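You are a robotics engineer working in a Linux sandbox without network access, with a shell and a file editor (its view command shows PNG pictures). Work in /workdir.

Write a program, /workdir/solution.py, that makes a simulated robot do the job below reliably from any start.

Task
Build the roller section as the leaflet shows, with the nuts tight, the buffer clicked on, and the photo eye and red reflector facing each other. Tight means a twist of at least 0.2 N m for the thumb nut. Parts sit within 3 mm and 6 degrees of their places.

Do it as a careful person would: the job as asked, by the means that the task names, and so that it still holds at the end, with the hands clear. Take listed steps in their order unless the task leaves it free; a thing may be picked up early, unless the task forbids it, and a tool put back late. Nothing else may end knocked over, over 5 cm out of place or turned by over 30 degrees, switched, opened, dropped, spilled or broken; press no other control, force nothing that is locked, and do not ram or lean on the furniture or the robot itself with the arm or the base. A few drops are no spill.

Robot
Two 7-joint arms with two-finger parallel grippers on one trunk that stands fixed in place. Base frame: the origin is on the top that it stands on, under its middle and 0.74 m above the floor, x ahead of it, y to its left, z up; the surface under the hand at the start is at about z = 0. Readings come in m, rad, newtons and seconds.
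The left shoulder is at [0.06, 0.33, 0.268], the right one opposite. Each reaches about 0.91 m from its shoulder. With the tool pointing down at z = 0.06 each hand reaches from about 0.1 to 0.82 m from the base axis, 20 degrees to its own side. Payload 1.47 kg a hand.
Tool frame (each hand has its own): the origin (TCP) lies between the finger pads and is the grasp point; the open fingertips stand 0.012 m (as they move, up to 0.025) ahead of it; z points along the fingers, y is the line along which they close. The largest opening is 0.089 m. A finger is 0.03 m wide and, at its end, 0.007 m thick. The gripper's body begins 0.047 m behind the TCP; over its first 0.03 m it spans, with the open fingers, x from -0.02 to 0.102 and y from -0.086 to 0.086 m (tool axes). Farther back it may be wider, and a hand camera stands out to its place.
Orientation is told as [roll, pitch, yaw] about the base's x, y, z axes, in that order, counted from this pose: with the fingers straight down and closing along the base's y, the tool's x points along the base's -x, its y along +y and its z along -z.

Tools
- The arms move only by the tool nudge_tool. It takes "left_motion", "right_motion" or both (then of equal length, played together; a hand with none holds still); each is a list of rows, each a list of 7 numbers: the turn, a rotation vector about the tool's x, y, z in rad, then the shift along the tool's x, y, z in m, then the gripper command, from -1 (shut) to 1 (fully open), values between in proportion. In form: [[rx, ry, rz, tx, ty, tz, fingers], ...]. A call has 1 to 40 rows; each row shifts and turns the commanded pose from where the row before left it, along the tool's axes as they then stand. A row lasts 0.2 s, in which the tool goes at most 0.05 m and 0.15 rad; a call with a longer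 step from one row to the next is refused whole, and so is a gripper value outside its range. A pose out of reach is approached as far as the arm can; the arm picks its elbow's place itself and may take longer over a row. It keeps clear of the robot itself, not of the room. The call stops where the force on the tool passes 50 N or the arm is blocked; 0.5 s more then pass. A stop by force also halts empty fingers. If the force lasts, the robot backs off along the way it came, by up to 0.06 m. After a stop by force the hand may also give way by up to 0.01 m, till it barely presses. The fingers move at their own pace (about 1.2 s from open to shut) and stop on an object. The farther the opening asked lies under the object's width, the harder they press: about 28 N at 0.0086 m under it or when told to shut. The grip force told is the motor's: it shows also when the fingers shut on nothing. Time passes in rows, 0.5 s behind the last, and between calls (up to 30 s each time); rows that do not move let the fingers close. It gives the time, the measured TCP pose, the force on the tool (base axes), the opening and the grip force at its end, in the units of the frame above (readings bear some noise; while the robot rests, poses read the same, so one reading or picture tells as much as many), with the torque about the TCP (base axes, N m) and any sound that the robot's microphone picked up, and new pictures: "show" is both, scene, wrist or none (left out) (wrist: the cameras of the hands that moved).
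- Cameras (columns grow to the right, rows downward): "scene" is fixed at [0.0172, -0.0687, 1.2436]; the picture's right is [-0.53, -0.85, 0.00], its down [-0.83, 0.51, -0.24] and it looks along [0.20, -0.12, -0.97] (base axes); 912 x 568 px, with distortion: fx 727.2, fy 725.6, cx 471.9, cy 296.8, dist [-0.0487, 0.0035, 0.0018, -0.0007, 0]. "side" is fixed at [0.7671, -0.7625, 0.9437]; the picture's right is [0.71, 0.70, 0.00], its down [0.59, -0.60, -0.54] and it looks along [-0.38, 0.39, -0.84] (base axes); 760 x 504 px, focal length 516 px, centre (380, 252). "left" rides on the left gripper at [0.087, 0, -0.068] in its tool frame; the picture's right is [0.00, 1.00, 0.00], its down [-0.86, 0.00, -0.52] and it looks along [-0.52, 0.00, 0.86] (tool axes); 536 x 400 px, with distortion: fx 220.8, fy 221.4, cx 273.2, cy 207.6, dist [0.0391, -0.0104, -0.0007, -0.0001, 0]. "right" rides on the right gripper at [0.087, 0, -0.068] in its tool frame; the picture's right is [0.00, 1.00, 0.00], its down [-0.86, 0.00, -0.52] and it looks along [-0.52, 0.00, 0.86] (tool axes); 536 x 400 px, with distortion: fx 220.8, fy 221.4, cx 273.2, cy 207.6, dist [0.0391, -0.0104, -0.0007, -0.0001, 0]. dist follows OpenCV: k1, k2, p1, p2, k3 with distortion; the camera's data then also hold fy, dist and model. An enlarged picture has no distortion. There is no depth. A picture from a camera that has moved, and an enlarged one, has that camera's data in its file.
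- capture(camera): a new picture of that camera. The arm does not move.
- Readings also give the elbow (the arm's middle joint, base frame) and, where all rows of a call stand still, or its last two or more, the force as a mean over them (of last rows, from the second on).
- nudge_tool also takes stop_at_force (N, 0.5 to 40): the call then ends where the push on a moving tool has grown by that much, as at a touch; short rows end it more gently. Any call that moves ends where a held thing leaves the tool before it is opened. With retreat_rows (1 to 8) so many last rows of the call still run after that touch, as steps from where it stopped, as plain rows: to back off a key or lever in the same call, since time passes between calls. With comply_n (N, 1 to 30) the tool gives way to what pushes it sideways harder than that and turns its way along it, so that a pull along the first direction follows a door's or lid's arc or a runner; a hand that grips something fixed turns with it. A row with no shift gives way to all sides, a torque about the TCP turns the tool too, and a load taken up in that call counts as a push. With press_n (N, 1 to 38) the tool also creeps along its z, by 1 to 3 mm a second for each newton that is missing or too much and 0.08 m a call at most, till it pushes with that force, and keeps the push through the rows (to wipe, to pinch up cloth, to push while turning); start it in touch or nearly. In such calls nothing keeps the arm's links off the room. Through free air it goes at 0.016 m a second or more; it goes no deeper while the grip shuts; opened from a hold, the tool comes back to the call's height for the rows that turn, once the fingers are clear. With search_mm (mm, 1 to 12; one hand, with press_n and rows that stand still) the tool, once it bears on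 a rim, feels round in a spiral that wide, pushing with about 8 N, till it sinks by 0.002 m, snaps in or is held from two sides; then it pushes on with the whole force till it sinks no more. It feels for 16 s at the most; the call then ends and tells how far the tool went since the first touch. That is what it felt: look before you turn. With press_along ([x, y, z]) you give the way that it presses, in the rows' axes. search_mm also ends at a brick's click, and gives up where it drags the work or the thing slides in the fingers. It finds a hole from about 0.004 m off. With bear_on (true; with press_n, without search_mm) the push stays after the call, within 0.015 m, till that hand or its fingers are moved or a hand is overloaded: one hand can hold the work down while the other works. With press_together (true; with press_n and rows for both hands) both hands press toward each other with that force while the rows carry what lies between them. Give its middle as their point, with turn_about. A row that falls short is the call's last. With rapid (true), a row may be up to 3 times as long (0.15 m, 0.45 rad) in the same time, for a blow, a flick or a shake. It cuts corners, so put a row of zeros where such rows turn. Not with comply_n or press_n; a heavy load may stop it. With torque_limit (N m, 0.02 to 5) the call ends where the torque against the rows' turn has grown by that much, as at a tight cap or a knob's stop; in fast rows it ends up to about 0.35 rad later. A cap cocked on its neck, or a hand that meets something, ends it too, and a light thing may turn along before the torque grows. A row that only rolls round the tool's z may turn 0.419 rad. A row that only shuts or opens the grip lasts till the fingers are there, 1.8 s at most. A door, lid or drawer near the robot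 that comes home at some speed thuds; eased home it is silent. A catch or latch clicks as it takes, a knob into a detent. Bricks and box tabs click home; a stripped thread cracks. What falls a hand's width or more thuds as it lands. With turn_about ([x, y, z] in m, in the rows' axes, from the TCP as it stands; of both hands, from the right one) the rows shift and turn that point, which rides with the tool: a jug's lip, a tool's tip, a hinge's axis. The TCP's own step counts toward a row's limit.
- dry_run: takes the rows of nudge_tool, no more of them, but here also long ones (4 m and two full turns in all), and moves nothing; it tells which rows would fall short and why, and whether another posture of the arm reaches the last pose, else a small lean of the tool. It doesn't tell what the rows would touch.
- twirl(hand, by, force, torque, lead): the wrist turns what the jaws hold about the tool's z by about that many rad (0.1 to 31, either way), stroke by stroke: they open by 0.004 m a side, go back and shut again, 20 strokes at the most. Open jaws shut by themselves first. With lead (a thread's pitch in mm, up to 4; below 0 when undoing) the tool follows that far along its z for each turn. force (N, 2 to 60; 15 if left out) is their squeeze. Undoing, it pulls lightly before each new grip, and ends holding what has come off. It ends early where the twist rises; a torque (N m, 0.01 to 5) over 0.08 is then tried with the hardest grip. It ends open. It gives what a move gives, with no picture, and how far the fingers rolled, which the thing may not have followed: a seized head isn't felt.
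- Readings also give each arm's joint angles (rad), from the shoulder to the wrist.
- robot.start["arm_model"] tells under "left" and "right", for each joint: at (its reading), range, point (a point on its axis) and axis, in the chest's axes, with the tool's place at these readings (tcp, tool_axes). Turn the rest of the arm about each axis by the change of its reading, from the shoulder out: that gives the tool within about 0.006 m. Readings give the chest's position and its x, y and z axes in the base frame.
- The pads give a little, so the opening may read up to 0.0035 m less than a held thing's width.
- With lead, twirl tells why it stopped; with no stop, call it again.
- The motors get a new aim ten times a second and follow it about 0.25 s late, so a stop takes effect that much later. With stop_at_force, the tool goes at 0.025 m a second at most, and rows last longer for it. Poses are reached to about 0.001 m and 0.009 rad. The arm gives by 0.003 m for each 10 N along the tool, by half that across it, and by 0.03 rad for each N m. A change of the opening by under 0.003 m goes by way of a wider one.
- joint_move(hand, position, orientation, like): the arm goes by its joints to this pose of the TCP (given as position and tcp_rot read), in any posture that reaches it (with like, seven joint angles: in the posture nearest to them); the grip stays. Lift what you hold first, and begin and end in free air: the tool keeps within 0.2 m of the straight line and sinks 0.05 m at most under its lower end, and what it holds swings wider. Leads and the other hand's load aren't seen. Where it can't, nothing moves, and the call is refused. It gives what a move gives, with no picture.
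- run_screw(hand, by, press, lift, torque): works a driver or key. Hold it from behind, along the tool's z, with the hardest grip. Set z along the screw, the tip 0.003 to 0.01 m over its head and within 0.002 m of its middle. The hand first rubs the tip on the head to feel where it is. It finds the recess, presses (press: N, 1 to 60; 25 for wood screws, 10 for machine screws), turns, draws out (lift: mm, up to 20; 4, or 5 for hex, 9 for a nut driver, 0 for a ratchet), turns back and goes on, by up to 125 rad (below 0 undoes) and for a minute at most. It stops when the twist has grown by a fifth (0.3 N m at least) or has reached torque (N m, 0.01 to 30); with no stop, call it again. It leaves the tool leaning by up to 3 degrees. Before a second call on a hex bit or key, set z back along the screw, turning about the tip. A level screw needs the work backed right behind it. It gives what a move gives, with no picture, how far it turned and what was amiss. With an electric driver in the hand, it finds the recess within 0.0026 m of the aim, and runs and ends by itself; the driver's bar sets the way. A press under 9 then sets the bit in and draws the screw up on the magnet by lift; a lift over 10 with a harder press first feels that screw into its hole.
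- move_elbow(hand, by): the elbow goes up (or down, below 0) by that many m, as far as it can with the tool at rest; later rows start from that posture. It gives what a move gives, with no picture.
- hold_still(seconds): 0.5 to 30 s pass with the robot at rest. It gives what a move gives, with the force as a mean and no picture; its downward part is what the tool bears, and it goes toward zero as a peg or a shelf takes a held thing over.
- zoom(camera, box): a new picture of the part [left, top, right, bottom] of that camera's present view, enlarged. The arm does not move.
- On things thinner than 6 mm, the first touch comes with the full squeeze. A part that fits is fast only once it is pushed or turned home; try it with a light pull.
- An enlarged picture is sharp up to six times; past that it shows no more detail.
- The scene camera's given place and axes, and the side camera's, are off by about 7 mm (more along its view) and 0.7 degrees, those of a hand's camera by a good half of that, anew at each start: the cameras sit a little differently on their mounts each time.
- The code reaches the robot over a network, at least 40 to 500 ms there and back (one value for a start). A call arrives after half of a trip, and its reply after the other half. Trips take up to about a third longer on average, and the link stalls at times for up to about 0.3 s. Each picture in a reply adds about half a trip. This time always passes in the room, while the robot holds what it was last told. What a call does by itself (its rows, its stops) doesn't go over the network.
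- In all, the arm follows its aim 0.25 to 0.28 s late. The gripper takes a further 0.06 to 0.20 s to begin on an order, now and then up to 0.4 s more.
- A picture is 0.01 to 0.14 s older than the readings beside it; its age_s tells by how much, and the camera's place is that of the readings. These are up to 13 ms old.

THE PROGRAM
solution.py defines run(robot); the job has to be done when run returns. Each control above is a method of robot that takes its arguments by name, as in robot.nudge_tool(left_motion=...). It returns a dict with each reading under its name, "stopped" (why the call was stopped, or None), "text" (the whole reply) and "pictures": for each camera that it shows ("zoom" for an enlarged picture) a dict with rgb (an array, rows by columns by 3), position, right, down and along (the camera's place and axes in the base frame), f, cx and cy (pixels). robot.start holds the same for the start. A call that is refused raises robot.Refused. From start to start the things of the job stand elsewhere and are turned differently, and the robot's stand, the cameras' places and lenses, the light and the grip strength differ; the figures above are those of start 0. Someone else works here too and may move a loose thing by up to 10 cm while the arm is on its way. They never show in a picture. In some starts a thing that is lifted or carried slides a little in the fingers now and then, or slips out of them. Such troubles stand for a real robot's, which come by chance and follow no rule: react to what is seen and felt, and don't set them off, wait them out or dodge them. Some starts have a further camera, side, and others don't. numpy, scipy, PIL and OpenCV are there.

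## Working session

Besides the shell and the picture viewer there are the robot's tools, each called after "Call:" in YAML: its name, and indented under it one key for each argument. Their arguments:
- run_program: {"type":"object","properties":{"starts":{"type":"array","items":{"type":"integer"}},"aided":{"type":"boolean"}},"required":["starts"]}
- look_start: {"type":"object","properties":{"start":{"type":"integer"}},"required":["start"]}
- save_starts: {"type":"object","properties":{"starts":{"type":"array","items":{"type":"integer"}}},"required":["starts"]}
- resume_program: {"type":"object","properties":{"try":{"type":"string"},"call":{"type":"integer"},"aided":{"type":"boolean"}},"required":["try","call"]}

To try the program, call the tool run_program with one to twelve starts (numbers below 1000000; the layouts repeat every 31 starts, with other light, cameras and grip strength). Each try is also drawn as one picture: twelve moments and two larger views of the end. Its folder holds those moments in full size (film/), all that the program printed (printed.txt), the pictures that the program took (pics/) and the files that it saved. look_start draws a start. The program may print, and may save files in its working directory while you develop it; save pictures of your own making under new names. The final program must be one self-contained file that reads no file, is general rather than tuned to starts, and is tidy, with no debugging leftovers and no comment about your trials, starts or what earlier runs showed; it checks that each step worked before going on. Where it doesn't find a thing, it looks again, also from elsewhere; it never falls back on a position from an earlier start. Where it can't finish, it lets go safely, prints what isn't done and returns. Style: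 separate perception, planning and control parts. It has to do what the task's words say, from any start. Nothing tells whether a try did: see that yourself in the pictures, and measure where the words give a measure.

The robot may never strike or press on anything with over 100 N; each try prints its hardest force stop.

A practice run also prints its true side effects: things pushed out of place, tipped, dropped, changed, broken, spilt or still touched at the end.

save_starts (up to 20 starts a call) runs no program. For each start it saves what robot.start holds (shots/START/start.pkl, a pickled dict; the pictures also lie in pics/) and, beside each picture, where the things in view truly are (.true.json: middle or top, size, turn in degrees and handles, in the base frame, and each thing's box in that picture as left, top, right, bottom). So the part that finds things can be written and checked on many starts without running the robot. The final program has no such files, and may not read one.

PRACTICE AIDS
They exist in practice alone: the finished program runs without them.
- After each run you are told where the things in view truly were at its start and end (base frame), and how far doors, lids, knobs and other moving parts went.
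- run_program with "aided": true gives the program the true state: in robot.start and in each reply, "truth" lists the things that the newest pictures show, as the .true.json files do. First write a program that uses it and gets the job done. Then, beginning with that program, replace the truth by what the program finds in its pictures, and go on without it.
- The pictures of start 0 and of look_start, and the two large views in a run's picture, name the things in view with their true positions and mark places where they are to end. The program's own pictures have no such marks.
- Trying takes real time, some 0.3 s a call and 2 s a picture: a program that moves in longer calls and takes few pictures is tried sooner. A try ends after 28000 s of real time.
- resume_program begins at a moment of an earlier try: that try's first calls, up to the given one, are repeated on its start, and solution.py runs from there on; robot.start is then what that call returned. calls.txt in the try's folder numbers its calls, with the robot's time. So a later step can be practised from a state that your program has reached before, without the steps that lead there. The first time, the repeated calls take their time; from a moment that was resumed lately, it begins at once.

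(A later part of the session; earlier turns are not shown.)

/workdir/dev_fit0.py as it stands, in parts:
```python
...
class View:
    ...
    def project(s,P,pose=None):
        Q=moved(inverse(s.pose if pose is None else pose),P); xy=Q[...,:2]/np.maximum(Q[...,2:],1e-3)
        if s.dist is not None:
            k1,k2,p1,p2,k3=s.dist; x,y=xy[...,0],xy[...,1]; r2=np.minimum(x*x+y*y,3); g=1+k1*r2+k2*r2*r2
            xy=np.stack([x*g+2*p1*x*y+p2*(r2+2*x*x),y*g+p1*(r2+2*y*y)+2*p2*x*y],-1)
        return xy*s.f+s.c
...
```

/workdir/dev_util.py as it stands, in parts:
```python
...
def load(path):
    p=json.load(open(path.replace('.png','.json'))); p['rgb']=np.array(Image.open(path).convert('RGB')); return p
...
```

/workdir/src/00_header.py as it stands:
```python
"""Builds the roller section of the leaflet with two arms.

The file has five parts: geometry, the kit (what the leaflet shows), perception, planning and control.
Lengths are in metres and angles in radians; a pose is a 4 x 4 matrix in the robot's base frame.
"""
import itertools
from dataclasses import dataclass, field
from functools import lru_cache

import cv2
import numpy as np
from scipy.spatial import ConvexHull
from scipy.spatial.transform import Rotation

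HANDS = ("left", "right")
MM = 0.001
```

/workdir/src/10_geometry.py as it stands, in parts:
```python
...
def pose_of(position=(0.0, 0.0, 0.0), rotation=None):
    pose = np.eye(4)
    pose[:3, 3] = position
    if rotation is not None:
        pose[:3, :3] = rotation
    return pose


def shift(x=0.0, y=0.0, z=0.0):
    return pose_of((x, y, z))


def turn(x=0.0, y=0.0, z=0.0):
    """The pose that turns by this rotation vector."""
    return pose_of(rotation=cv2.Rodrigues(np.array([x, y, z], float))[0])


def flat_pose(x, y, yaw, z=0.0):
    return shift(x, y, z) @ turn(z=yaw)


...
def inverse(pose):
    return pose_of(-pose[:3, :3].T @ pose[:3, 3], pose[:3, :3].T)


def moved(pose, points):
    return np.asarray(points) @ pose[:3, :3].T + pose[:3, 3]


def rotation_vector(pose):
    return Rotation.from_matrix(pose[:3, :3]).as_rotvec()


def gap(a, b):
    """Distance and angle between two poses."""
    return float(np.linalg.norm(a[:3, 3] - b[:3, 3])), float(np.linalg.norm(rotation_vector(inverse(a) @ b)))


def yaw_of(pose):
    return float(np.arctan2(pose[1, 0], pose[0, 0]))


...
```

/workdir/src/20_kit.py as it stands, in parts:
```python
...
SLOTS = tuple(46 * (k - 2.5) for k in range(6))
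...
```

```bash
cd /workdir && cat src/20_kit.py src/explore_base.py dev_fit0.py dev_util.py dev_truth.py dev_gt.py
```

```text
# ======================================================================================================================
# The kit: shapes in millimetres, and the places that the leaflet gives them
# ======================================================================================================================

UP = np.array([0.0, 0.0, 1.0])
PLATE_TOP, STUD_TOP, PIN_TOP, POST_TOP = 10, 77, 41, 91
RAIL_MIDDLE, RAIL_SIDE, HOLE_REACH = -16.5, 70, 145
SLOTS = tuple(46 * (k - 2.5) for k in range(6))
STUDS = tuple((RAIL_MIDDLE + end * HOLE_REACH, side * RAIL_SIDE) for end in (-1, 1) for side in (1, -1))
POST_AT, POST_SIDE, PIN_AT, PIN_SIDE = 29.5, 98, 166.5, 25
SQUARE = dict(sides=4, phase=np.pi / 4)


def holes(places, radius, half_height, **polygon):
    """The mouths of upright through holes."""
    return [(ring(x, 0, side * half_height, radius, **polygon), side * UP) for x in places for side in (1, -1)]


def lying(solid):
    """An upright body laid along x."""
    return solid.placed(turn(y=np.pi / 2))


def plate_shape():
    arrow = [(-137, -99.5), (-47, -99.5), (-47, -107), (-17, -96.5), (-47, -86), (-47, -93.5), (-137, -93.5)]
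    solids = [box(362.4, 223.4, (0, PLATE_TOP), "plain"), box((-137, -25), (-99, -94), (PLATE_TOP, 10.2), "red", False)]
    solids += [lathe(x, y, [(PLATE_TOP, 3), (STUD_TOP - 1, 3), (STUD_TOP, 2)], sides=16) for x, y in STUDS]
    for side in (1, -1):
        solids.append(lathe(PIN_AT, side * PIN_SIDE, [(PLATE_TOP, 3), (PIN_TOP - 5, 3), (PIN_TOP, 1.5)], sides=16))
        solids.append(lathe(POST_AT, side * POST_SIDE, [(PLATE_TOP, 5.66), (POST_TOP - 5, 5.66), (POST_TOP, 2.8)], **SQUARE))
    return Shape(solids, [(np.array([(x, y, 10.3) for x, y in arrow]) * MM, UP)], step=4 * MM)


def rail_shape():
    solids = [box(316, 16, (-18, 5), "black")]
    walls = [(-158, 0)] + [(x + side * 4.5, side) for x in SLOTS for side in (-1, 1)] + [(158, 0)]
    for ends in zip(walls[::2], walls[1::2]):
        corners = [(x + side * chamfer, y, z) for x, side in ends for z, chamfer in ((5, 0), (14, 0), (18, 2.6))
                   for y in (-8, 8)]
        solids.append(Solid(np.array(corners) * MM, "black"))
    return Shape(solids, holes((-HOLE_REACH, HOLE_REACH), 4, 18, sides=12), step=3 * MM)


def roller_shape(tint):
    return Shape([lying(lathe(0, 0, [(-60, 16), (60, 16)], tint, sides=32)),
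                  lying(lathe(0, 0, [(-76, 4), (76, 4)], sides=12))], step=3 * MM)


def rack_shape():
    solids = [box(290, (y - 6, y + 6), (0, 6), "wood") for y in (-40, 40)]
    solids += [box((x - 4, x + 4), 68, (0, 6), "wood") for x in (-139, 139)]
    solids += [box((46.4 * k - 6, 46.4 * k + 6), (y - 6, y + 6), (6, 18), "wood") for k in range(-3, 4) for y in (-40, 40)]
    return Shape(solids, step=4 * MM)


BOARD = shift(z=3 * MM) @ turn(y=np.radians(-60))


def leaflet_shape():
    """The board leans back along x from its lower edge, over a flat foot."""
    return Shape([box((0, 300), 420, (-3, 0), "plain").placed(BOARD), box((0, 200), 420, (0, 3), drawn=False)], step=6 * MM)


def spins(count):
    return [turn(z=2 * np.pi * k / count) for k in range(count)]


FLIP = turn(x=np.pi)
ON_SIDE, ON_END = [turn(x=np.pi / 2)], [turn(y=np.pi / 2)]


@dataclass(frozen=True, eq=False)
class Kind:
    """A sort of thing.

    spin: how many turns about its upright axis look alike; flips: whether it is the same upside down;
    fallen: how else it can lie; grips: (yaw of the fingers, width, height of the fingertips) when it is upright.
    """
    name: str
    count: int
    shape: Shape
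    tint: str
    spin: int = 2
    flips: bool = False
    fallen: tuple = ()
    grips: tuple = ()

    @property
    def symmetries(self):
        return [flip @ spin for flip in ([np.eye(4), FLIP] if self.flips else [np.eye(4)]) for spin in spins(self.spin)]


def grips(count, width, tips):
    return tuple((2 * np.pi * k / count, width * MM, tips * MM) for k in range(count))


ALL_ROUND = (turn(x=np.pi / 2), turn(x=-np.pi / 2), turn(y=-np.pi / 2))
PLATE = Kind("bed plate", 1, plate_shape(), "plain", spin=1)
LEAFLET = Kind("leaflet", 1, leaflet_shape(), "plain", spin=1)
RACK = Kind("roller rack", 1, rack_shape(), "wood")
RAIL = Kind("side rail", 2, rail_shape(), "black", fallen=(*ON_SIDE, FLIP), grips=grips(2, 16, -11))
BAR = Kind("guide bar", 2, Shape([box(316, 16, 18, "yellow")], holes((-HOLE_REACH, HOLE_REACH), 4, 9, sides=12), 3 * MM),
           "yellow", flips=True, fallen=(*ON_SIDE,), grips=grips(2, 16, -1.5))
STEEL_ROLLER = Kind("steel roller", 4, roller_shape("steel"), "steel", grips=grips(2, 32, -6))
RED_ROLLER = Kind("red roller", 2, roller_shape("red"), "red", grips=grips(2, 32, -6))
NUT = Kind("thumb nut", 4, Shape([lathe(0, 0, [(-6, 13.7), (6, 13.7)], "gold")], holes((0,), 3.3, 6, sides=12), 1.5 * MM),
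           "gold", spin=24, flips=True, fallen=(*ON_SIDE,), grips=grips(24, 27, -4))
STOP = Kind("end stop", 1, Shape([box(84, 14, 62, "blue")], holes((-PIN_SIDE, PIN_SIDE), 4, 31, sides=12)),
            "blue", flips=True, fallen=(*ON_SIDE, *ON_END), grips=grips(2, 14, 1))
BUFFER = Kind("buffer", 1, Shape([box(72, 24.4, (3, 10), "black"), box(72, (7.2, 12.2), (-10, 3), "black"),
                                  box(72, (-12.2, -7.2), (-10, 3), "black")], step=1.5 * MM),
              "black", fallen=(*ON_SIDE, *ON_END, FLIP), grips=grips(2, 24.4, -6))
SLEEVE = Kind("post sleeve", 2, Shape([box(19.6, 19.6, 56, "grey")], holes((0,), 6.5, 28, **SQUARE), 1.5 * MM),
              "grey", spin=4, flips=True, fallen=(*ON_SIDE,), grips=grips(4, 20, 0))
EYE = Kind("photo eye", 1, Shape([box((-9.6, 16.2), 21.8, 22, "orange"), lying(lathe(0, 0, [(16.2, 8), (24.4, 8)], "black"))],
                                 holes((0,), 6.5, 11, **SQUARE), 1.5 * MM),
           "orange", spin=1, flips=True, fallen=(*ON_SIDE, *ON_END, turn(y=-np.pi / 2)), grips=grips(2, 22, -8))
REFLECTOR = Kind("reflector", 1, Shape([box((-9.6, 16), 29.8, 22, "white"), box((16, 18.4), 26, 18, "red")],
                                       holes((0,), 6.5, 11, **SQUARE), 1.5 * MM),
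                 "white", spin=1, flips=True, fallen=(*ON_SIDE, *ON_END, turn(y=-np.pi / 2)), grips=grips(2, 30, -8))
PARTS = (RAIL, BAR, RED_ROLLER, STEEL_ROLLER, STOP, BUFFER, EYE, REFLECTOR, SLEEVE, NUT)

import numpy as np, time
from scipy.spatial.transform import Rotation as Rot
R0=np.diag([-1.,1,-1])
def rot_of(rpy): return Rot.from_euler('xyz',rpy).as_matrix()@R0
def down(yaw,pitch=0.,roll=0.): return Rot.from_euler('z',yaw).as_matrix()@Rot.from_euler('xy',[roll,pitch]).as_matrix()@R0
class X:
    def __init__(s,robot):
        s.r=robot; s.last=robot.start; s.grip={'left':1,'right':1}
    def pose(s,h): return np.array(s.last[h+'_position']),rot_of(s.last[h+'_tcp_rot'])
    def rows(s,p0,R0_,p1,R1,g,step=0.045,ang=0.14):
        rv=Rot.from_matrix(R0_.T@R1).as_rotvec()
        n=int(max(1,np.ceil(np.linalg.norm(p1-p0)/step),np.ceil(np.linalg.norm(rv)/ang)))
        out=[];R=R0_
        for i in range(n):
            out.append([*(rv/n),*(R.T@(p1-p0)/n),g]); R=R@Rot.from_rotvec(rv/n).as_matrix()
        return [[float(v) for v in r] for r in out]
    def go(s,h,p,R=None,g=None,step=0.045,still=0,**kw):
        p0,R0_=s.pose(h)
        if g is not None: s.grip[h]=g
        rows=s.rows(p0,R0_,np.array(p,float),R0_ if R is None else R,s.grip[h],step)+[[0,0,0,0,0,0,s.grip[h]]]*still
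        return s.send(h,rows,**kw)
    def send(s,h,rows,**kw):
        s.last=s.r.nudge_tool(**{h+'_motion':rows},**kw)
        s.show(h); return s.last
    def show(s,h,tag=''):
        l=s.last
        print(tag,h,'t',l['t'],l[h+'_position'],l[h+'_tcp_rot'],'F',l[h+'_ft_force'],'T',l[h+'_torque'],'op',l[h+'_opening'],l[h+'_grasp_force'],l['stopped'] or '',{k:v for k,v in l.items() if 'sound' in k or 'heard' in k} or '')
    def zoom_at(s,h,P,k):
        p,R=s.pose(h)
        d=R.T@(np.array(P)-p)-[0.087,0,-0.068]
        x=d[1];y=d@[-0.856,0,-0.517];z=d@[-0.517,0,0.856]
        c=s.r.start['pictures'][h]; H,W=c['rgb'].shape[:2]
        u=c['cx']+c['f']*x/z;v=c['cy']+c['f']*y/z
        w=W/k/2;hh=H/k/2
        u=np.clip(u,w,W-w);v=np.clip(v,hh,H-hh)
        return s.r.zoom(camera=h,box=[int(u-w),int(v-hh),int(u+w),int(v+hh)])
exec(open('src/00_header.py').read()); exec(open('src/10_geometry.py').read())
from scipy.optimize import least_squares
import os
GAMMA=float(os.environ.get('G',1))
class View:
    def __init__(s,pic,off=0.5):
        s.rgb=pic['rgb']; R=np.column_stack([pic['right'],pic['down'],pic['along']])
        s.given=pose_of(pic['position'],Rotation.from_matrix(R).as_matrix()); s.pose=s.given
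        s.f=np.array([pic['f'],pic.get('fy',pic['f'])]); s.c=np.array([pic['cx'],pic['cy']])-off; s.dist=pic.get('dist')
        s.img=cv2.GaussianBlur(((s.rgb/255.)**GAMMA*255).astype(np.float32),(0,0),0.6)
    def project(s,P,pose=None):
        Q=moved(inverse(s.pose if pose is None else pose),P); xy=Q[...,:2]/np.maximum(Q[...,2:],1e-3)
        if s.dist is not None:
            k1,k2,p1,p2,k3=s.dist; x,y=xy[...,0],xy[...,1]; r2=np.minimum(x*x+y*y,3); g=1+k1*r2+k2*r2*r2
            xy=np.stack([x*g+2*p1*x*y+p2*(r2+2*x*x),y*g+p1*(r2+2*y*y)+2*p2*x*y],-1)
        return xy*s.f+s.c
def visible(v,sh,pose,blockers=()):
    eye=moved(inverse(pose),v.pose[:3,3]); d=unit(eye-sh.edge_points)
    a=(sh.first*d).sum(1)>0; b=(sh.second*d).sum(1)>0
    idx=np.flatnonzero((a^b)|(a&b&sh.sharp))
    idx=idx[~sh.hides(sh.edge_points[idx],eye,-0.0002)]
    P=moved(pose,sh.edge_points[idx])
    for bs,bp in blockers:
        k=~bs.hides(moved(inverse(bp),P),moved(inverse(bp),v.pose[:3,3]),0.002); idx=idx[k];P=P[k]
    uv=v.project(P); H,W=v.rgb.shape[:2]
    k=(uv[:,0]>3)&(uv[:,0]<W-4)&(uv[:,1]>3)&(uv[:,1]<H-4)
    idx=idx[k];uv=uv[k]
    t=v.project(moved(pose,sh.edge_points[idx]+0.0005*sh.tangents[idx]))-uv; t=unit(t)
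    return idx,uv,np.column_stack([-t[:,1],t[:,0]])
def search(v,uv,n,r):
    if len(uv)==0: return np.zeros(0),np.zeros(0)
    o=np.arange(-r-1.5,r+1.6,0.5); t=np.column_stack([n[:,1],-n[:,0]])
    prof=0
    for s in (-1,0,1):
        m=(uv[:,None]+o[None,:,None]*n[:,None]+s*t[:,None]).astype(np.float32)
        prof=prof+cv2.remap(v.img,m[...,0],m[...,1],cv2.INTER_LINEAR,borderMode=cv2.BORDER_REPLICATE)/3
    g=np.sqrt((((prof[:,4:]-prof[:,:-4])/2)**2).mean(-1)); o=o[2:-2]
    pk=(g[:,1:-1]>=g[:,:-2])&(g[:,1:-1]>g[:,2:])
    sc=pk*(g[:,1:-1]/(g[:,1:-1]+8))*np.exp(-0.5*(o[1:-1]/(0.7*r))**2)
    j=sc.argmax(1)+1; i=np.arange(len(uv)); a,b,c=g[i,j-1],g[i,j],g[i,j+1]
    return o[j]+0.25*(a-c)/np.minimum(a-2*b+c,-1e-6), b*(sc.max(1)>0)
def draw(v,sh,pose,k=2,blockers=(),im=None):
    if im is None: im=cv2.resize(v.rgb,None,fx=k,fy=k,interpolation=cv2.INTER_CUBIC)
    idx,uv,n=visible(v,sh,pose,blockers)
    for p in uv: cv2.circle(im,tuple(np.round((p+0.5)*k-0.5).astype(int)),1,(255,0,255),-1)
    return im
import json,pickle,numpy as np,cv2
from PIL import Image
def load(path):
    p=json.load(open(path.replace('.png','.json'))); p['rgb']=np.array(Image.open(path).convert('RGB')); return p
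def project(p,P):
    P=np.asarray(P,float); d=P-np.array(p['position'])
    x=d@np.array(p['right']); y=d@np.array(p['down']); z=d@np.array(p['along'])
    z=np.maximum(z,1e-4)
    x=x/z;y=y/z
    if p.get('dist') is not None:
        k1,k2,p1,p2,k3=p['dist']; r2=np.minimum(x*x+y*y,3.0); g=1+k1*r2+k2*r2*r2+k3*r2**3
        x,y=x*g+2*p1*x*y+p2*(r2+2*x*x),y*g+p1*(r2+2*y*y)+2*p2*x*y
    return np.stack([p['f']*x+p['cx'],p.get('fy',p['f'])*y+p['cy']],-1)
def warp(p,origin,eu,ev,w,h,res):
    u,v=np.meshgrid(np.arange(w),np.arange(h))
    P=np.asarray(origin)+u[...,None]*res*np.asarray(eu)+v[...,None]*res*np.asarray(ev)
    m=project(p,P).astype(np.float32)
    return cv2.remap(p['rgb'],m[...,0],m[...,1],cv2.INTER_CUBIC)
def top(p,x0,x1,y0,y1,z,res):
    return warp(p,[x1,y1,z],[0,-1,0],[-1,0,0],int((y1-y0)/res),int((x1-x0)/res),res)
def sheet(ims,cols,path,labels=None):
    H=max(i.shape[0] for i in ims);W=max(i.shape[1] for i in ims)
    rows=(len(ims)+cols-1)//cols
    o=np.zeros((rows*H,cols*W,3),np.uint8)
    for k,i in enumerate(ims):
        if i.ndim==2: i=np.dstack([i]*3)
        i=np.ascontiguousarray(i).astype(np.uint8)
        if labels: cv2.putText(i,str(labels[k]),(3,16),cv2.FONT_HERSHEY_SIMPLEX,0.55,(0,255,255),2)
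        o[(k//cols)*H:(k//cols)*H+i.shape[0],(k%cols)*W:(k%cols)*W+i.shape[1]]=i
    Image.fromarray(o).save(path)
import json,sys,glob
def things(n):
    out={}
    for f in glob.glob(f'shots/{n}/pics/*.true.json'):
        d=json.load(open(f))
        for t in d['things']:
            out[(t['name'],tuple(t['centre']))]=t
    return list(out.values())
if __name__=='__main__':
    for n in sys.argv[1:]:
        print('start',n)
        for t in sorted(things(n),key=lambda t:t['name']):
            print('  ',t['name'],t['centre'],t['size'],t['yaw'],t['tilt'],{k:v for k,v in t.items() if k not in('name','centre','size','yaw','tilt','box','foot_top_z')})
# truth -> (kind, pose); needs the kit in the namespace
def truth_poses(things):
    out=[]
    for t in things:
        c=np.array(t['centre']); y=np.radians(t['yaw']); n=t['name']
        k={'conveyor bed plate':PLATE,'slotted side rail':RAIL,'guide bar':BAR,'steel roller':STEEL_ROLLER,'red rubber roller':RED_ROLLER,'end stop':STOP,'post sleeve':SLEEVE,'photo eye':EYE,'reflector':REFLECTOR}.get(n)
        if k is None: continue
        if k is PLATE: c[2]=0
        if k in(STOP,EYE): y+=np.pi/2
        if k is REFLECTOR: y-=np.pi/2
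        P=flat_pose(c[0],c[1],y,c[2])
        if k in(EYE,REFLECTOR): P=P@shift(-k.shape.middle[0])
        out.append((k,P))
    return out
```

View /workdir/start0/pics/000_scene.png

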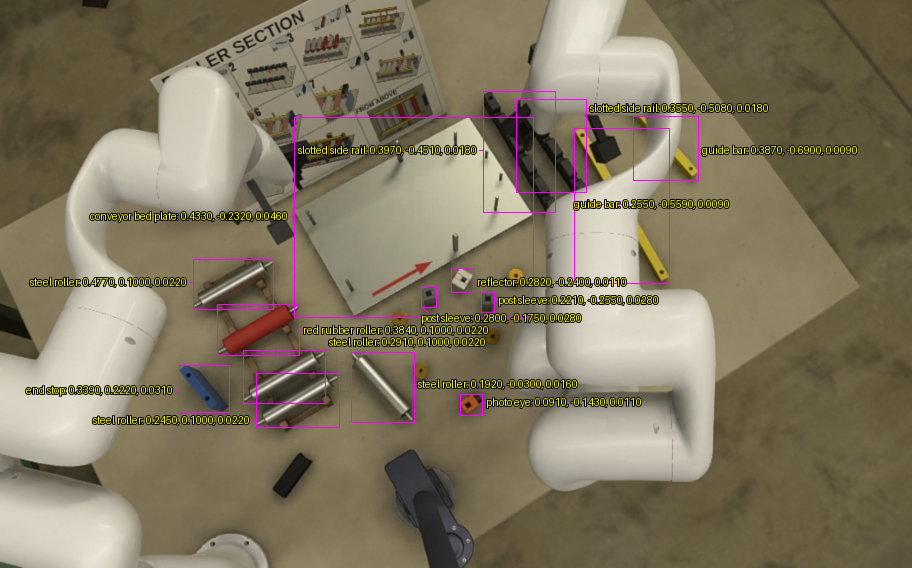

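```bash
cd /workdir && cat solution.py && ./py dev_truth.py 0 5 && ls runs/007_start5 runs/007_start5/* | head -60 && cat runs/007_start5/printed.txt | cut -c1-300 | tail -30
```

```text
import numpy as np, time
from scipy.spatial.transform import Rotation as Rot
R0=np.diag([-1.,1,-1])
def rot_of(rpy): return Rot.from_euler('xyz',rpy).as_matrix()@R0
def down(yaw,pitch=0.,roll=0.): return Rot.from_euler('z',yaw).as_matrix()@Rot.from_euler('xy',[roll,pitch]).as_matrix()@R0
class X:
    def __init__(s,robot):
        s.r=robot; s.last=robot.start; s.grip={'left':1,'right':1}
    def pose(s,h): return np.array(s.last[h+'_position']),rot_of(s.last[h+'_tcp_rot'])
    def rows(s,p0,R0_,p1,R1,g,step=0.045,ang=0.14):
        rv=Rot.from_matrix(R0_.T@R1).as_rotvec()
        n=int(max(1,np.ceil(np.linalg.norm(p1-p0)/step),np.ceil(np.linalg.norm(rv)/ang)))
        out=[];R=R0_
        for i in range(n):
            out.append([*(rv/n),*(R.T@(p1-p0)/n),g]); R=R@Rot.from_rotvec(rv/n).as_matrix()
        return [[float(v) for v in r] for r in out]
    def go(s,h,p,R=None,g=None,step=0.045,still=0,**kw):
        p0,R0_=s.pose(h)
        if g is not None: s.grip[h]=g
        rows=s.rows(p0,R0_,np.array(p,float),R0_ if R is None else R,s.grip[h],step)+[[0,0,0,0,0,0,s.grip[h]]]*still
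        return s.send(h,rows,**kw)
    def send(s,h,rows,**kw):
        s.last=s.r.nudge_tool(**{h+'_motion':rows},**kw)
        s.show(h); return s.last
    def show(s,h,tag=''):
        l=s.last
        print(tag,h,'t',l['t'],l[h+'_position'],l[h+'_tcp_rot'],'F',l[h+'_ft_force'],'T',l[h+'_torque'],'op',l[h+'_opening'],l[h+'_grasp_force'],l['stopped'] or '',{k:v for k,v in l.items() if 'sound' in k or 'heard' in k} or '')
    def zoom_at(s,h,P,k):
        p,R=s.pose(h)
        d=R.T@(np.array(P)-p)-[0.087,0,-0.068]
        x=d[1];y=d@[-0.856,0,-0.517];z=d@[-0.517,0,0.856]
        c=s.r.start['pictures'][h]; H,W=c['rgb'].shape[:2]
        u=c['cx']+c['f']*x/z;v=c['cy']+c['f']*y/z
        w=W/k/2;hh=H/k/2
        u=np.clip(u,w,W-w);v=np.clip(v,hh,H-hh)
        return s.r.zoom(camera=h,box=[int(u-w),int(v-hh),int(u+w),int(v+hh)])
import pickle
def run(robot):
    x=X(robot); log=[]
    def look(h,P,d,yaw,pitch=0,k=2):
        R=down(yaw,pitch); P=np.array(P)
        p=P-R@(np.array([0.087,0,-0.068])+d*np.array([-0.517,0,0.856]))
        x.go(h,p,R,still=2); z=x.zoom_at(h,P,k); log.append((h,dict(x.last),z['pictures']['zoom']))
    x.go('right',[0.38,-0.3,0.25],down(-np.pi/2))
    look('left',[0.68,0.0,0.13],0.5,0,-0.3,1.6)   #0 leaflet
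    look('left',[0.33,0.275,0.01],0.3,0.8,0.3,1.6)  #1 rack
    look('left',[0.42,0.275,0.01],0.25,1.5,-0.2,3)  #2 rack
    x.go('left',[0.3,0.2,0.3],down(3.0))
    look('left',[0.0,0.0,0.1],0.4,3.4,-0.4,1.8)  #3 stand
    look('left',[0.0,0.0,0.1],0.42,4.4,-0.4,1.8)  #4 stand
    x.go('left',[0.38,0.2,0.3],down(4.7))
    for g in (1,-0.15,-1):
        x.send('right',[[0,0,0,0,0,0,g]]*3); x.grip['right']=g
        look('left',[0.38,-0.3,0.285],0.45,4.712,-1.03,3.4)  #5,6,7
    x.go('right',[0.38,-0.3,0.25],down(0))
    look('left',[0.38,-0.3,0.35],0.45,4.712,-1.03,2.2)  #8
    x.go('left',[0.38,0.25,0.3],down(4.7))
    x.go('right',[0.42,-0.05,0.15],down(0)); x.go('right',[0.42,-0.05,0.045])
    x.send('right',[[0,0,0,0,0,0.001,-1]]*20,stop_at_force=3); x.send('right',[[0,0,0,0,0,0,-1]]*3)
    for i in range(4): x.send('right',[[0,0,0,0,0,0.001,-1]]+[[0,0,0,0,0,0,-1]]*3)
    x.go('right',[0.42,-0.05,0.15]); x.go('right',[0.27,-0.16,0.15]); x.go('right',[0.27,-0.16,0.037])
    x.send('right',[[0,0,0,0,0,0.005,-1]]*5,stop_at_force=3); x.send('right',[[0,0,0,0,0,0,-1]]*3)
    print(x.last['text'])
    x.go('right',[0.27,-0.16,0.15])
    for e in log: e[1].pop('pictures',None)
    pickle.dump(log,open('log.pkl','wb'))
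start 0
   conveyor bed plate [0.433, -0.232, 0.046] [0.363, 0.224, 0.091] -91.0 0 {}
   end stop [0.339, 0.222, 0.031] [0.014, 0.084, 0.062] -79.0 0 {}
   guide bar [0.387, -0.69, 0.009] [0.316, 0.016, 0.018] -174.0 0 {}
   guide bar [0.255, -0.559, 0.009] [0.316, 0.016, 0.018] -5.0 0 {}
   photo eye [0.091, -0.143, 0.011] [0.022, 0.034, 0.022] -177.0 0 {}
   post sleeve [0.28, -0.175, 0.028] [0.02, 0.02, 0.056] 162.0 0 {}
   post sleeve [0.221, -0.255, 0.028] [0.02, 0.02, 0.056] -124.0 0 {}
   red rubber roller [0.384, 0.1, 0.022] [0.152, 0.032, 0.032] -90.0 3 {}
   red rubber roller [0.476, 0.288, 0.016] [0.152, 0.032, 0.032] 127.0 0 {}
   reflector [0.282, -0.24, 0.011] [0.03, 0.028, 0.022] 117.0 0 {}
   slotted side rail [0.397, -0.451, 0.018] [0.316, 0.016, 0.036] -4.0 0 {}
   slotted side rail [0.355, -0.508, 0.018] [0.316, 0.016, 0.036] -1.0 0 {}
   steel roller [0.245, 0.1, 0.022] [0.152, 0.032, 0.032] -90.0 3 {}
   steel roller [0.192, -0.03, 0.016] [0.152, 0.032, 0.032] 11.0 0 {}
   steel roller [0.477, 0.1, 0.022] [0.152, 0.032, 0.032] -90.0 3 {}
   steel roller [0.291, 0.1, 0.022] [0.152, 0.032, 0.032] -90.0 3 {}
start 5
   conveyor bed plate [0.421, -0.048, 0.046] [0.363, 0.224, 0.091] -84.0 0 {}
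   end stop [0.247, 0.414, 0.031] [0.014, 0.084, 0.062] -86.0 0 {}
   guide bar [0.365, -0.399, 0.009] [0.316, 0.016, 0.018] -2.0 0 {}
   guide bar [0.548, -0.479, 0.009] [0.316, 0.016, 0.018] -8.0 0 {}
   photo eye [0.096, 0.033, 0.011] [0.022, 0.034, 0.022] -25.0 0 {}
   post sleeve [0.247, -0.035, 0.028] [0.02, 0.02, 0.056] 22.0 0 {}
   post sleeve [0.133, -0.121, 0.028] [0.02, 0.02, 0.056] -32.0 0 {}
   red rubber roller [0.308, 0.481, 0.016] [0.152, 0.032, 0.032] -178.0 0 {}
   red rubber roller [0.388, 0.277, 0.022] [0.152, 0.032, 0.032] -88.0 3 {}
   reflector [0.091, 0.222, 0.011] [0.03, 0.028, 0.022] -165.0 0 {}
   slotted side rail [0.388, -0.289, 0.018] [0.316, 0.016, 0.036] 3.0 0 {}
   slotted side rail [0.358, -0.348, 0.018] [0.316, 0.016, 0.036] -3.0 0 {}
   steel roller [0.202, 0.272, 0.022] [0.152, 0.032, 0.032] -88.0 3 {}
   steel roller [0.295, 0.274, 0.022] [0.152, 0.032, 0.032] -88.0 3 {}
   steel roller [0.645, 0.364, 0.016] [0.152, 0.032, 0.032] -9.0 0 {}
   steel roller [0.249, 0.273, 0.022] [0.152, 0.032, 0.032] -88.0 3 {}
runs/007_start5/calls.txt
runs/007_start5/film.png
runs/007_start5/log.pkl
runs/007_start5/printed.txt
runs/007_start5/solution.py

runs/007_start5:
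calls.txt
film
film.png
log.pkl
pics
printed.txt
solution.py

runs/007_start5/film:
00_0s.png
01_5s.png
02_11s.png
03_16s.png
04_22s.png
05_28s.png
06_36s.png
07_42s.png
08_49s.png
09_55s.png
10_60s.png
11_63s.png

runs/007_start5/pics:
000_left.json
000_left.png
000_right.json
000_right.png
000_scene.json
000_scene.png
000_side.json
000_side.png
003_zoom.json
003_zoom.png
006_zoom.json
006_zoom.png
009_zoom.json
009_zoom.png
013_zoom.json
013_zoom.png
015_zoom.json
015_zoom.png
020_zoom.json
020_zoom.png
024_zoom.json
024_zoom.png
027_zoom.json
027_zoom.png
031_zoom.json
031_zoom.png
 right t 53.1 [0.4202, -0.0496, 0.0344] [-0.004, -0.002, 0.007] F [-4.3, -1.4, 8.5] T [-0.04, 0.14, 0.06] op 0.0001 21.8  
 right t 54.5 [0.4202, -0.0496, 0.0344] [-0.004, 0.0, 0.007] F [-4.4, -3.2, 11.2] T [-0.03, 0.14, 0.03] op 0.0001 21.9  
 right t 55.8 [0.4192, -0.0491, 0.1462] [-0.004, -0.007, 0.005] F [-0.7, 0.2, 0.4] T [0.02, -0.01, -0.01] op 0.0001 22.9  
 right t 57.5 [0.2702, -0.161, 0.1501] [0.0, -0.009, 0.005] F [-0.6, -0.3, 0.3] T [0.0, 0.0, -0.01] op 0.0001 22.6  
 right t 58.8 [0.2711, -0.1617, 0.0382] [-0.007, -0.002, 0.005] F [0.4, -0.5, -0.6] T [0.01, -0.03, -0.02] op 0.0001 21.6  
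 right t 60.4 [0.2704, -0.1605, 0.0247] [-0.003, -0.004, 0.005] F [0.8, -0.2, 0.3] T [0.05, -0.04, 0.01] op 0.0001 22.2 stopped in row 5 (right hand): the force on the tool changed by as much as was asked; the commanded pose now lies on the row's line, as far along as the tool got 
 right t 61.6 [0.2703, -0.1606, 0.0247] [-0.003, -0.006, 0.005] F [1.4, -0.3, 0.3] T [0.01, 0.04, 0.01] op 0.0001 22.0  
t: 61.6
left_position: [0.381, 0.2483, 0.3003]
left_tcp_rot: [-0.002, -0.003, -1.578]
left_ft_force: [-0.3, -0.1, 0.1]
left_mean force: [-0.11, -0.09, -0.13]
left_torque: [0.01, -0.02, 0.0]
left_opening: 0.0889
left_grasp_force: 0.1
left_joint angles: [0.824, -0.572, -0.447, 2.299, -0.237, 1.375, 2.053]
left_elbow: [-0.0037, 0.4325, 0.5412]
right_position: [0.2703, -0.1606, 0.0247]
right_tcp_rot: [-0.003, -0.006, 0.005]
right_ft_force: [1.4, -0.3, 0.3]
right_mean force: [0.06, 0.55, 0.48]
right_torque: [0.01, 0.04, 0.01]
right_opening: 0.0001
right_grasp_force: 22.0
right_joint angles: [1.604, -0.293, -1.1, 2.922, -0.665, 0.44, -2.007]
right_elbow: [0.111, -0.3903, 0.5567]
right joints allow a turn about the tool's z of: [5.585, -1.396]
chest position: [-0.0, 0.0, 0.2679]
chest axes: [[1.0, 0.0, 0.0], [0.0, 1.0, 0.0], [0.0, 0.0, 1.0]]
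 right t 62.9 [0.2701, -0.1597, 0.1509] [0.0, -0.009, 0.007] F [-0.6, -0.5, -0.2] T [-0.05, 0.02, -0.02] op 0.0001 22.5  
```

```bash
cd /workdir && cat /tmp/b.py; cat /tmp/c.py | head -40; ls runs/005_start5/pics | head -80
```

```text
exec(open('dev_fit0.py').read())
import pickle,sys
np.set_printoptions(precision=2,suppress=True,linewidth=180)
L=pickle.load(open('runs/006_start5/log.pkl','rb'))[:52]
R0=np.diag([-1.,1,-1]); mode=sys.argv[1]
V=[View(e[2]) for e in L]
MOUNT=pose_of([0.087,0,-0.0677],Rotation.from_matrix(np.column_stack([[0,1,0],[-0.856,0,-0.517],[-0.517,0,0.856]])).as_matrix())
x0=pickle.load(open('/tmp/x_tool.pkl','rb'))
for i,(v,e) in enumerate(zip(V,L)):
    v.h=0 if e[0]=='left' else 1; v.k=i//2
    v.tool=pose_of(e[1][e[0]+'_position'],Rotation.from_euler('xyz',e[1][e[0]+'_tcp_rot']).as_matrix()@R0)
    v.base=v.tool@MOUNT if mode=='tool' else v.given
    v.c0=v.c.copy();v.f0=v.f.copy()
up=np.array([0,0,1.]);Z=8
stud=Shape([lathe(0,0,[(Z,3),(75,3),(76,2)])],step=0.003)
pin=Shape([lathe(0,0,[(Z,3),(34,3),(39,1.5)])],step=0.003)
post=Shape([lathe(0,0,[(Z,5.66),(85,5.66),(91,2.8)],sides=4,phase=np.pi/4)],step=0.003)
slab=Shape([box(363,224,(0,Z))],step=0.008)
arrow=Shape([box(1,1,(0,1),drawn=False)],[(np.array([[-137,-99.5,Z],[-47,-99.5,Z],[-47,-107,Z],[-17,-96.5,Z],[-47,-86,Z],[-47,-93.5,Z],[-137,-93.5,Z]])*MM,up)],step=0.004)
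fingers=(Shape([box(36,(40,90),(-60,16)),box(36,(-90,-40),(-60,16))]))
comp=[(slab,0,0),(arrow,0,0)]+[(stud,u,w) for u in(-162,128.5) for w in(-70,70)]+[(post,29,w) for w in(-98.5,98.5)]+[(pin,166.5,w) for w in(-25,25)]
NC=16; n0=6+2*NC+2
x=np.zeros(n0+3*len(comp)); x[6:12]=x0[6:12]; x[6+NC:12+NC]=x0[12:18]; x[13]=x[13+NC]=1
cs=[.005]*3+[.01]*3+[2,2,.01,.01]+[.001]*6
sig=np.array([.01,.01,.003,.003,.003,.02]+cs*2+[0.01,0.01]+[1e-6]*3+[0.003]*3*(len(comp)-1))
PL=flat_pose(0.4213,-0.0483,np.radians(-84)-0.007)
def setcam(v,x):
    y=x[6+NC*v.h:6+NC*v.h+NC]
    v.pose=twist(y[10:16])@v.base@twist(y[:6])
    v.c=v.c0+y[6:8]*v.f0[0]/220.8; v.f=v.f0*(1+y[8:10])
def poses(x):
    P=[PL@twist(x[:6])@shift(u*MM,w*MM,0)@shift(*x[n0+3*i:n0+3*i+3]) for i,(s,u,w) in enumerate(comp)]
    P[0]=P[0]@np.diag([1+x[n0-2],1+x[n0-1],1,1]); return P
for it,r in enumerate([6,4,3,3,2,2,2]):
    P=poses(x); obs=[]
    for v in V:
        setcam(v,x); pts=[];cid=[];N=[];T=[]
        for i,(s,u,w) in enumerate(comp):
            idx,uv,n=visible(v,s,P[i],[(fingers,v.tool)])
            if i==0: k=s.edge_points[idx,2]>0.0075; idx,uv,n=idx[k],uv[k],n[k]
            d,g=search(v,uv,n,r); k=g>3
            pts.append(s.edge_points[idx][k]);cid.append(np.full(k.sum(),i));N.append(n[k]);T.append(((uv*n).sum(1)+d)[k])
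        obs.append([np.concatenate(a) for a in (pts,cid,N,T)])
    def res(x,parts=False):
        P=np.array(poses(x)); out=[]
        for v,(p,c,n,t) in zip(V,obs):
            setcam(v,x); W=np.einsum('nij,nj->ni',P[c,:3,:3],p)+P[c,:3,3]
            out.append((v.project(W)*n).sum(1)-t)
        return out if parts else np.concatenate(out)
    for k in range(2):
        e=res(x); J=np.column_stack([(res(x+np.eye(len(x))[j]*sig[j]*0.01)-e)/0.01 for j in range(len(x))])
        w=1/(1+(e/max(0.4,r/4))**2)
        x=x+sig*np.linalg.solve(J.T@(J*w[:,None])+np.eye(len(x)),-J.T@(w*e)-x/sig)
print('med',np.median(np.abs(e)),'per view',np.array([np.median(np.abs(a)) for a in res(x,True)])[1::2])
print('plate',x[:6]*1000,'size',363*(1+x[n0-2]),224*(1+x[n0-1]))
for h in (0,1):
    y=x[6+NC*h:6+NC*h+NC]; print('mount',y[:6]*1000,'c',y[6:8],'f',y[8:10]*1000,'base',y[10:]*1000)
print(np.array([(u+x[n0+3*i]*1000,w+x[n0+3*i+1]*1000,x[n0+3*i+2]*1000) for i,(s,u,w) in enumerate(comp)]).T)
pickle.dump(x,open('/tmp/y_%s.pkl'%mode,'wb'))
exec(open('dev_fit0.py').read())
import pickle,glob
from dev_util import load,sheet
np.set_printoptions(precision=1,suppress=True,linewidth=180)
x=pickle.load(open('/tmp/y_cam.pkl','rb'))
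fs=sorted(glob.glob('runs/005_start5/pics/*_zoom.png')); V={}
for i,f in enumerate(fs):
    v=View(load(f)); h=0 if i<8 else 1
    if i<12:
        y=x[6+16*h:22+16*h]; v.pose=twist(y[10:16])@v.given@twist(y[:6]); v.c=v.c+y[6:8]*v.f[0]/220.8; v.f=v.f*(1+y[8:10])
    V[i+1]=v
def ray(v,uv): return v.pose[:3,:3]@np.array([*((np.array(uv)-v.c)/v.f),1])
def bp(i,uv,z):
    v=V[i]; d=ray(v,uv); o=v.pose[:3,3]; return (o+d*(z*MM-o[2])/d[2])*1000
def tri(i,a,j,b):
    d1,d2=ray(V[i],a),ray(V[j],b); o1,o2=V[i].pose[:3,3],V[j].pose[:3,3]
    s=np.linalg.lstsq(np.column_stack([d1,-d2]),o2-o1,rcond=None)[0]; return (o1+s[0]*d1+o2+s[1]*d2)*500
def rect(i,c,yaw,z,w,h,res=0.1):
    u,t=np.meshgrid(np.arange(-w/2,w/2,res),np.arange(h/2,-h/2,-res))
    m=V[i].project(moved(flat_pose(c[0]*MM,c[1]*MM,np.radians(yaw)),np.dstack([u,t,u*0+z])*MM)).astype(np.float32)
    im=cv2.remap(V[i].rgb,m[...,0],m[...,1],cv2.INTER_CUBIC); im=((im/255.)**0.7*255).astype(np.uint8)
    for a in range(-100,100,5):
        X=int((a+w/2)/res);Y=int((h/2-a)/res); cv2.line(im,(X,0),(X,8 if a%10 else 16),(255,0,0),1); cv2.line(im,(0,Y),(8 if a%10 else 16,Y),(255,0,0),1)
    return im
if __name__=='__main__':
    print('buffer',tri(1,(406,100),2,(413,165)),tri(1,(325,344),2,(319,299)),tri(1,(234,324),2,(238,288)),tri(1,(302,78),2,(304,155)),'legs',tri(1,(300,51),2,(304,83)),tri(1,(399,73),2,(410,98)))
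    print('stop holes',bp(3,(374,218),62),bp(3,(189,331),62),'dia',np.linalg.norm(bp(3,(356,218),62)-bp(3,(393,218),62)))
    print('roller body',bp(4,(110,204),22),bp(4,(436,199),22),'axle',bp(4,(78,205),22),bp(4,(469,199),22),'d',bp(4,(92,196),22)-bp(4,(92,215),22))
    for z in (10,12,14): print('nut',z,bp(5,(293,249),z),bp(5,(211,259),z)-bp(5,(378,240),z),bp(5,(287,179),z),bp(5,(281,143),0),'hole',bp(5,(270,249),z)-bp(5,(317,249),z))
    print('sleeve outer',[bp(6,(a-1072,b-396),56) for a,b in((1339,607),(1428,659),(1367,733),(1276,685))],'inner',[bp(6,(a-1072,b-396),56) for a,b in((1352,641),(1393,665),(1364,703),(1323,680))])
    print('rail hole',bp(10,(266,112),36),'d',bp(10,(245,112),36)-bp(10,(287,112),36),'end',bp(10,(263,46),36),'seam',bp(10,(269,178),36),'slot top',bp(10,(272,227),36),bp(10,(275,297),36))
    print('bar hole',bp(12,(266,135),18),'d',bp(12,(243,135),18)-bp(12,(290,135),18),'end',bp(12,(268,58),18))
    e=bp(13,(485,285),22); r=bp(14,(496,268),22)
    ims=[rect(11,bp(11,(200,190),30),183,36,110,40,0.13),rect(13,e,-25,22,50,40,0.13),rect(14,r,-165,22,50,40,0.13)]
    sheet([ims[0],np.hstack(ims[1:])],1,'pics/m1.png')
000_left.json
000_left.png
000_right.json
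000_right.png
000_scene.json
000_scene.png
000_side.json
000_side.png
003_zoom.json
003_zoom.png
006_zoom.json
006_zoom.png
008_zoom.json
008_zoom.png
011_zoom.json
011_zoom.png
013_zoom.json
013_zoom.png
015_zoom.json
015_zoom.png
018_zoom.json
018_zoom.png
020_zoom.json
020_zoom.png
024_zoom.json
024_zoom.png
026_zoom.json
026_zoom.png
029_zoom.json
029_zoom.png
031_zoom.json
031_zoom.png
033_zoom.json
033_zoom.png
034_zoom.json
034_zoom.png
035_zoom.json
035_zoom.png
```

View /workdir/shots/5/pics/000_scene.png

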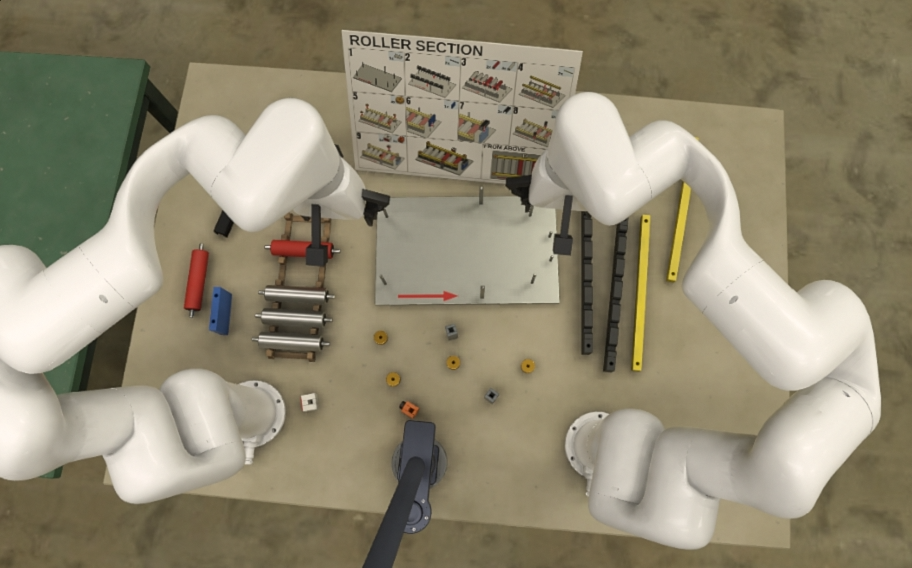

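```bash
cd /workdir && G=2.2 ./py /tmp/b.py tool 2>&1 | tail -8; ./py /tmp/c.py 2>&1 | cut -c1-400; cat > /tmp/d.py <<'E'
exec(open('dev_fit0.py').read())
from dev_util import load
np.set_printoptions(precision=4,suppress=True)
p=load('shots/5/pics/000_scene.png'); v=View(p)
from scipy.optimize import least_squares
def bp(uv,z): return least_squares(lambda a:v.project(np.array([a[0],a[1],z]))-uv,[0.3,0]).x
for n,uv,z in (('sleeve .247,-.035',(451,331),.056),('sleeve .133,-.121',(491,397),.056),('eye .096,.033',(409,410),.022),('refl .091,.222',(308,402),.022),('n',(380,337),.012),('n',(393,380),.012),('n',(453,362),.012),('n',(528,366),.012)): print(n,bp(np.array(uv),z))
E
./py /tmp/d.py
```

```text
med 0.26004246787027796 per view [0.35 0.27 0.36 0.26 0.25 0.19 0.23 0.27 0.28 0.32 0.42 0.32 0.3  0.4  0.37 0.36 0.39 0.23 0.29 0.25 0.25 0.28 0.33 0.35 0.3  0.35]
plate [ 0.02 -0.84  1.2   0.89 -0.35 -0.52] size 361.7860361915617 222.64544382140826
mount [-2.57  2.04  0.49  3.16  3.16  0.47] c [-0.25  1.06] f [3.93 4.24] base [ 0.07  0.37  0.12  0.02 -0.   -0.71]
mount [ 0.83  2.52 -6.36 -1.04 -0.89  0.69] c [0.2  0.85] f [3.81 4.33] base [-0.07 -0.37 -0.25  0.01  0.16  0.71]
[[  -0.      0.47 -162.01 -161.86  128.53  128.59   29.3    29.43  166.58  166.7 ]
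 [  -0.      0.41  -70.     70.35  -70.18   70.05  -98.17   98.08  -25.13   24.96]
 [  -0.      1.21   -1.39    0.07    0.3     1.      0.7    -0.63    0.78    0.93]]
buffer [408.8 464.   18.6] [478.6 447.9  18.9] [472.4 424.5  18.3] [403.  440.5  19.8] legs [404.4 440.9  -0.2] [410.1 465.1  -0.3]
stop holes [221.6 412.4  62. ] [271.6 415.7  62. ] dia 7.743722978832225
roller body [389.2 212.7  22. ] [386.2 340.8  22. ] axle [389.8 200.1  22. ] [386.1 353.7  22. ] d [-8.8  1.4  0. ]
nut 10 [230.5 101.7  10. ] [  3.9 -27.2   0. ] [217.3 100.6  10. ] [216.2  99.7   0. ] hole [ 0.  -7.7  0. ]
nut 12 [229.2 101.7  12. ] [  3.8 -26.9   0. ] [216.1 100.5  12. ] [216.2  99.7   0. ] hole [ 0.  -7.6  0. ]
nut 14 [227.9 101.6  14. ] [  3.8 -26.6   0. ] [215.  100.5  14. ] [216.2  99.7   0. ] hole [ 0.  -7.5  0. ]
sleeve outer [array([233.8, -29.3,  56. ]), array([251.5, -22.5,  56. ]), array([259. , -40.5,  56. ]), array([240.7, -47.8,  56. ])] inner [array([240.8, -31.4,  56. ]), array([249.1, -28.3,  56. ]), array([253. , -37.1,  56. ]), array([244.6, -40.3,  56. ])]
rail hole [ 242.9 -296.2   36. ] d [ 0.  -8.2  0. ] end [ 230.2 -296.8   36. ] seam [ 255.9 -295.6   36. ] slot top [ 265.7 -295.    36. ] [ 279.8 -294.4   36. ]
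bar hole [ 219.2 -394.8   18. ] d [-0. -8.  0.] end [ 206.2 -394.5   18. ]
sleeve .247,-.035 [ 0.2469 -0.0386]
sleeve .133,-.121 [ 0.1312 -0.1224]
eye .096,.033 [0.0964 0.0279]
refl .091,.222 [0.0951 0.219 ]
n [0.2308 0.0991]
n [0.1505 0.0651]
n [ 0.1943 -0.0458]
n [ 0.1985 -0.1896]
```

```bash
cd /workdir && cat > src/explore2.py <<'E'
import pickle
R0=np.diag([-1.,1,-1,1])
def down(x,y,z,yaw,pitch=0.,roll=0.): return flat_pose(x,y,yaw,z)@turn(y=pitch)@turn(x=roll)@R0
MOUNT=pose_of([0.087,0,-0.0677],Rotation.from_matrix(np.column_stack([[0,1,0],[-0.856,0,-0.517],[-0.517,0,0.856]])).as_matrix())
LOG=[]
class A:
    def __init__(s,robot,h,shared):
        s.r=robot; s.h=h; s.sh=shared; s.aim=s.pose; s.g=2*s.rd('opening')/0.0889-1 if s.rd('grasp_force')<5 else -1; s.g=min(s.g,1)
    def rd(s,k): return s.sh['last'][s.h+'_'+k]
    @property
    def pose(s): return pose_of(s.rd('position'),Rotation.from_euler('xyz',s.rd('tcp_rot')).as_matrix())@R0
    def rows(s,a,b,step=0.045,ang=0.14):
        rv=rotation_vector(inverse(a)@b); n=int(max(1,np.ceil(gap(a,b)[0]/step),np.ceil(np.linalg.norm(rv)/ang)))
        out=[];R=a[:3,:3]
        for i in range(n):
            out.append([float(v) for v in [*(rv/n),*(R.T@(b[:3,3]-a[:3,3])/n),s.g]]); R=R@Rotation.from_rotvec(rv/n).as_matrix()
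        return out
    def send(s,rows,tag='',**kw):
        while len(rows)>40: s.sh['last']=s.r.nudge_tool(**{s.h+'_motion':rows[:40]},**kw); rows=rows[40:]
        s.sh['last']=s.r.nudge_tool(**{s.h+'_motion':rows},**kw)
        if tag or s.sh['last']['stopped']: s.show(tag)
    def go(s,*poses,still=1,step=0.045,tag='',**kw):
        rows=[]
        for p in poses: rows+=s.rows(s.aim,p,step); s.aim=p
        s.send(rows+[[0,0,0,0,0,0,s.g]]*still,tag,**kw)
        if s.sh['last']['stopped'] or gap(s.aim,s.pose)[0]>0.004 or 'press_n' in kw:
            if not s.sh['last']['stopped'] and 'press_n' not in kw: print('short',gap(s.aim,s.pose))
            s.aim=s.pose
    def exact(s,p,tol=0.0005,tag=''):
        s.go(p,still=2)
        for i in range(4):
            d,a=gap(s.pose,p)
            if np.linalg.norm((s.pose-p)[:2,3])<tol and a<0.008: break
            s.go(s.aim@inverse(s.pose)@p,still=2)
        print(tag,'exact',i,np.round((s.pose-p)[:3,3]*1000,1),np.round(rotation_vector(s.pose@inverse(p))*1000))
    def by(s,z,**kw): s.go(shift(z=z)@s.aim,**kw)
    def open(s,w,tag=''):
        s.g=float(np.clip(2*w/0.0889-1,-1,1)); s.send([[0,0,0,0,0,0,s.g]]*2,tag)
    def show(s,tag=''):
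        l=s.sh['last']; h=s.h
        extra=[x for x in l['text'].split('\n') if not x.startswith(('left','right','chest','t:'))]
        print(tag,h[0],'t',l['t'],l[h+'_position'],l[h+'_tcp_rot'],'F',l[h+'_ft_force'],'T',l[h+'_torque'],'op',l[h+'_opening'],l[h+'_grasp_force'],' | '.join(extra)[:400])
    def zoom(s,P,k,tag=''):
        d=moved(inverse(s.pose@MOUNT),np.array(P,float)); W,H=536,400
        u=273.2+220.8*d[0]/d[2];v=207.6+221.4*d[1]/d[2]; w=W/k/2;hh=H/k/2
        u=np.clip(u,w,W-w);v=np.clip(v,hh,H-hh)
        z=s.r.zoom(camera=s.h,box=[int(u-w),int(v-hh),int(u+w),int(v+hh)])
        LOG.append((s.h,{k:v for k,v in s.sh['last'].items() if k!='pictures'},z['pictures']['zoom'],tag))
        pickle.dump(LOG,open('log.pkl','wb'))
PL=flat_pose(0.4205,-0.0484,np.radians(-84)-0.0075); PY=yaw_of(PL); D=np.radians
def at(u,v,z,yaw,**kw):
    p=moved(PL,np.array([u,v,z])*MM); return down(*p,PY+yaw,**kw)
def pick(a,x,y,z,yaw,w,high=0.17,tag=''):
    a.g=2*w/0.0889-1
    a.go(down(x,y,high,yaw)); a.exact(down(x,y,z+0.05,yaw),0.001); a.by(-0.05,tag='at '+tag); a.open(0,'grip '+tag); a.by(high-z,still=3,tag='up '+tag)
def arms(robot):
    sh={'last':robot.start}; return A(robot,'left',sh),A(robot,'right',sh)
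E
cat > /tmp/t.py <<'E'
def run(robot):
    L,R=arms(robot)
    L.go(down(0.25,0.45,0.3,0.5))
    for (x,y,yaw),v in (((0.388,-0.289,3),70),((0.358,-0.348,-3),-70)):
        pick(R,x,y,0.032,D(yaw),0.036,tag='rail')
        R.go(at(-16.5,v,170,0)); R.exact(at(-16.5,v,116,0))
        R.zoom(moved(PL,np.array([-161.5,v,100])*MM),3,'rail hover')
        R.by(-0.025,step=0.005,stop_at_force=6,tag='rail on'); 
        R.go(at(-16.5,v,40,0),step=0.02,stop_at_force=8,tag='rail down')
        R.open(0.036,'open'); R.by(0.13)
    R.go(down(0.3,-0.4,0.3,-0.5))
    rollers=[(0.202,0.272,22,92),(0.249,0.273,22,92),(0.295,0.274,22,92),(0.388,0.277,22,92),(0.645,0.364,16,-9),(0.308,0.481,16,2)]
    for u,(x,y,z,yaw) in zip(SLOTS,rollers):
        pick(L,x,y,z*MM+0.025-0.005,D(yaw),0.040,tag='roller')
        L.go(at(-16.5+u,0,170,np.pi/2)); L.exact(at(-16.5+u,0,37+20+35,np.pi/2))
        L.zoom(moved(PL,np.array([-16.5+u,0,60])*MM),1.2,'roller hover')
        L.by(-0.037,step=0.005,stop_at_force=6,tag='roller on'); 
        L.open(0.037,'open'); L.by(0.11,tag='left it')
    L.zoom(moved(PL,np.array([0,0,40])*MM),1.01,'done')
E
cat src/00_header.py src/10_geometry.py src/20_kit.py src/explore2.py /tmp/t.py > solution.py
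```

```text
(no output)
```

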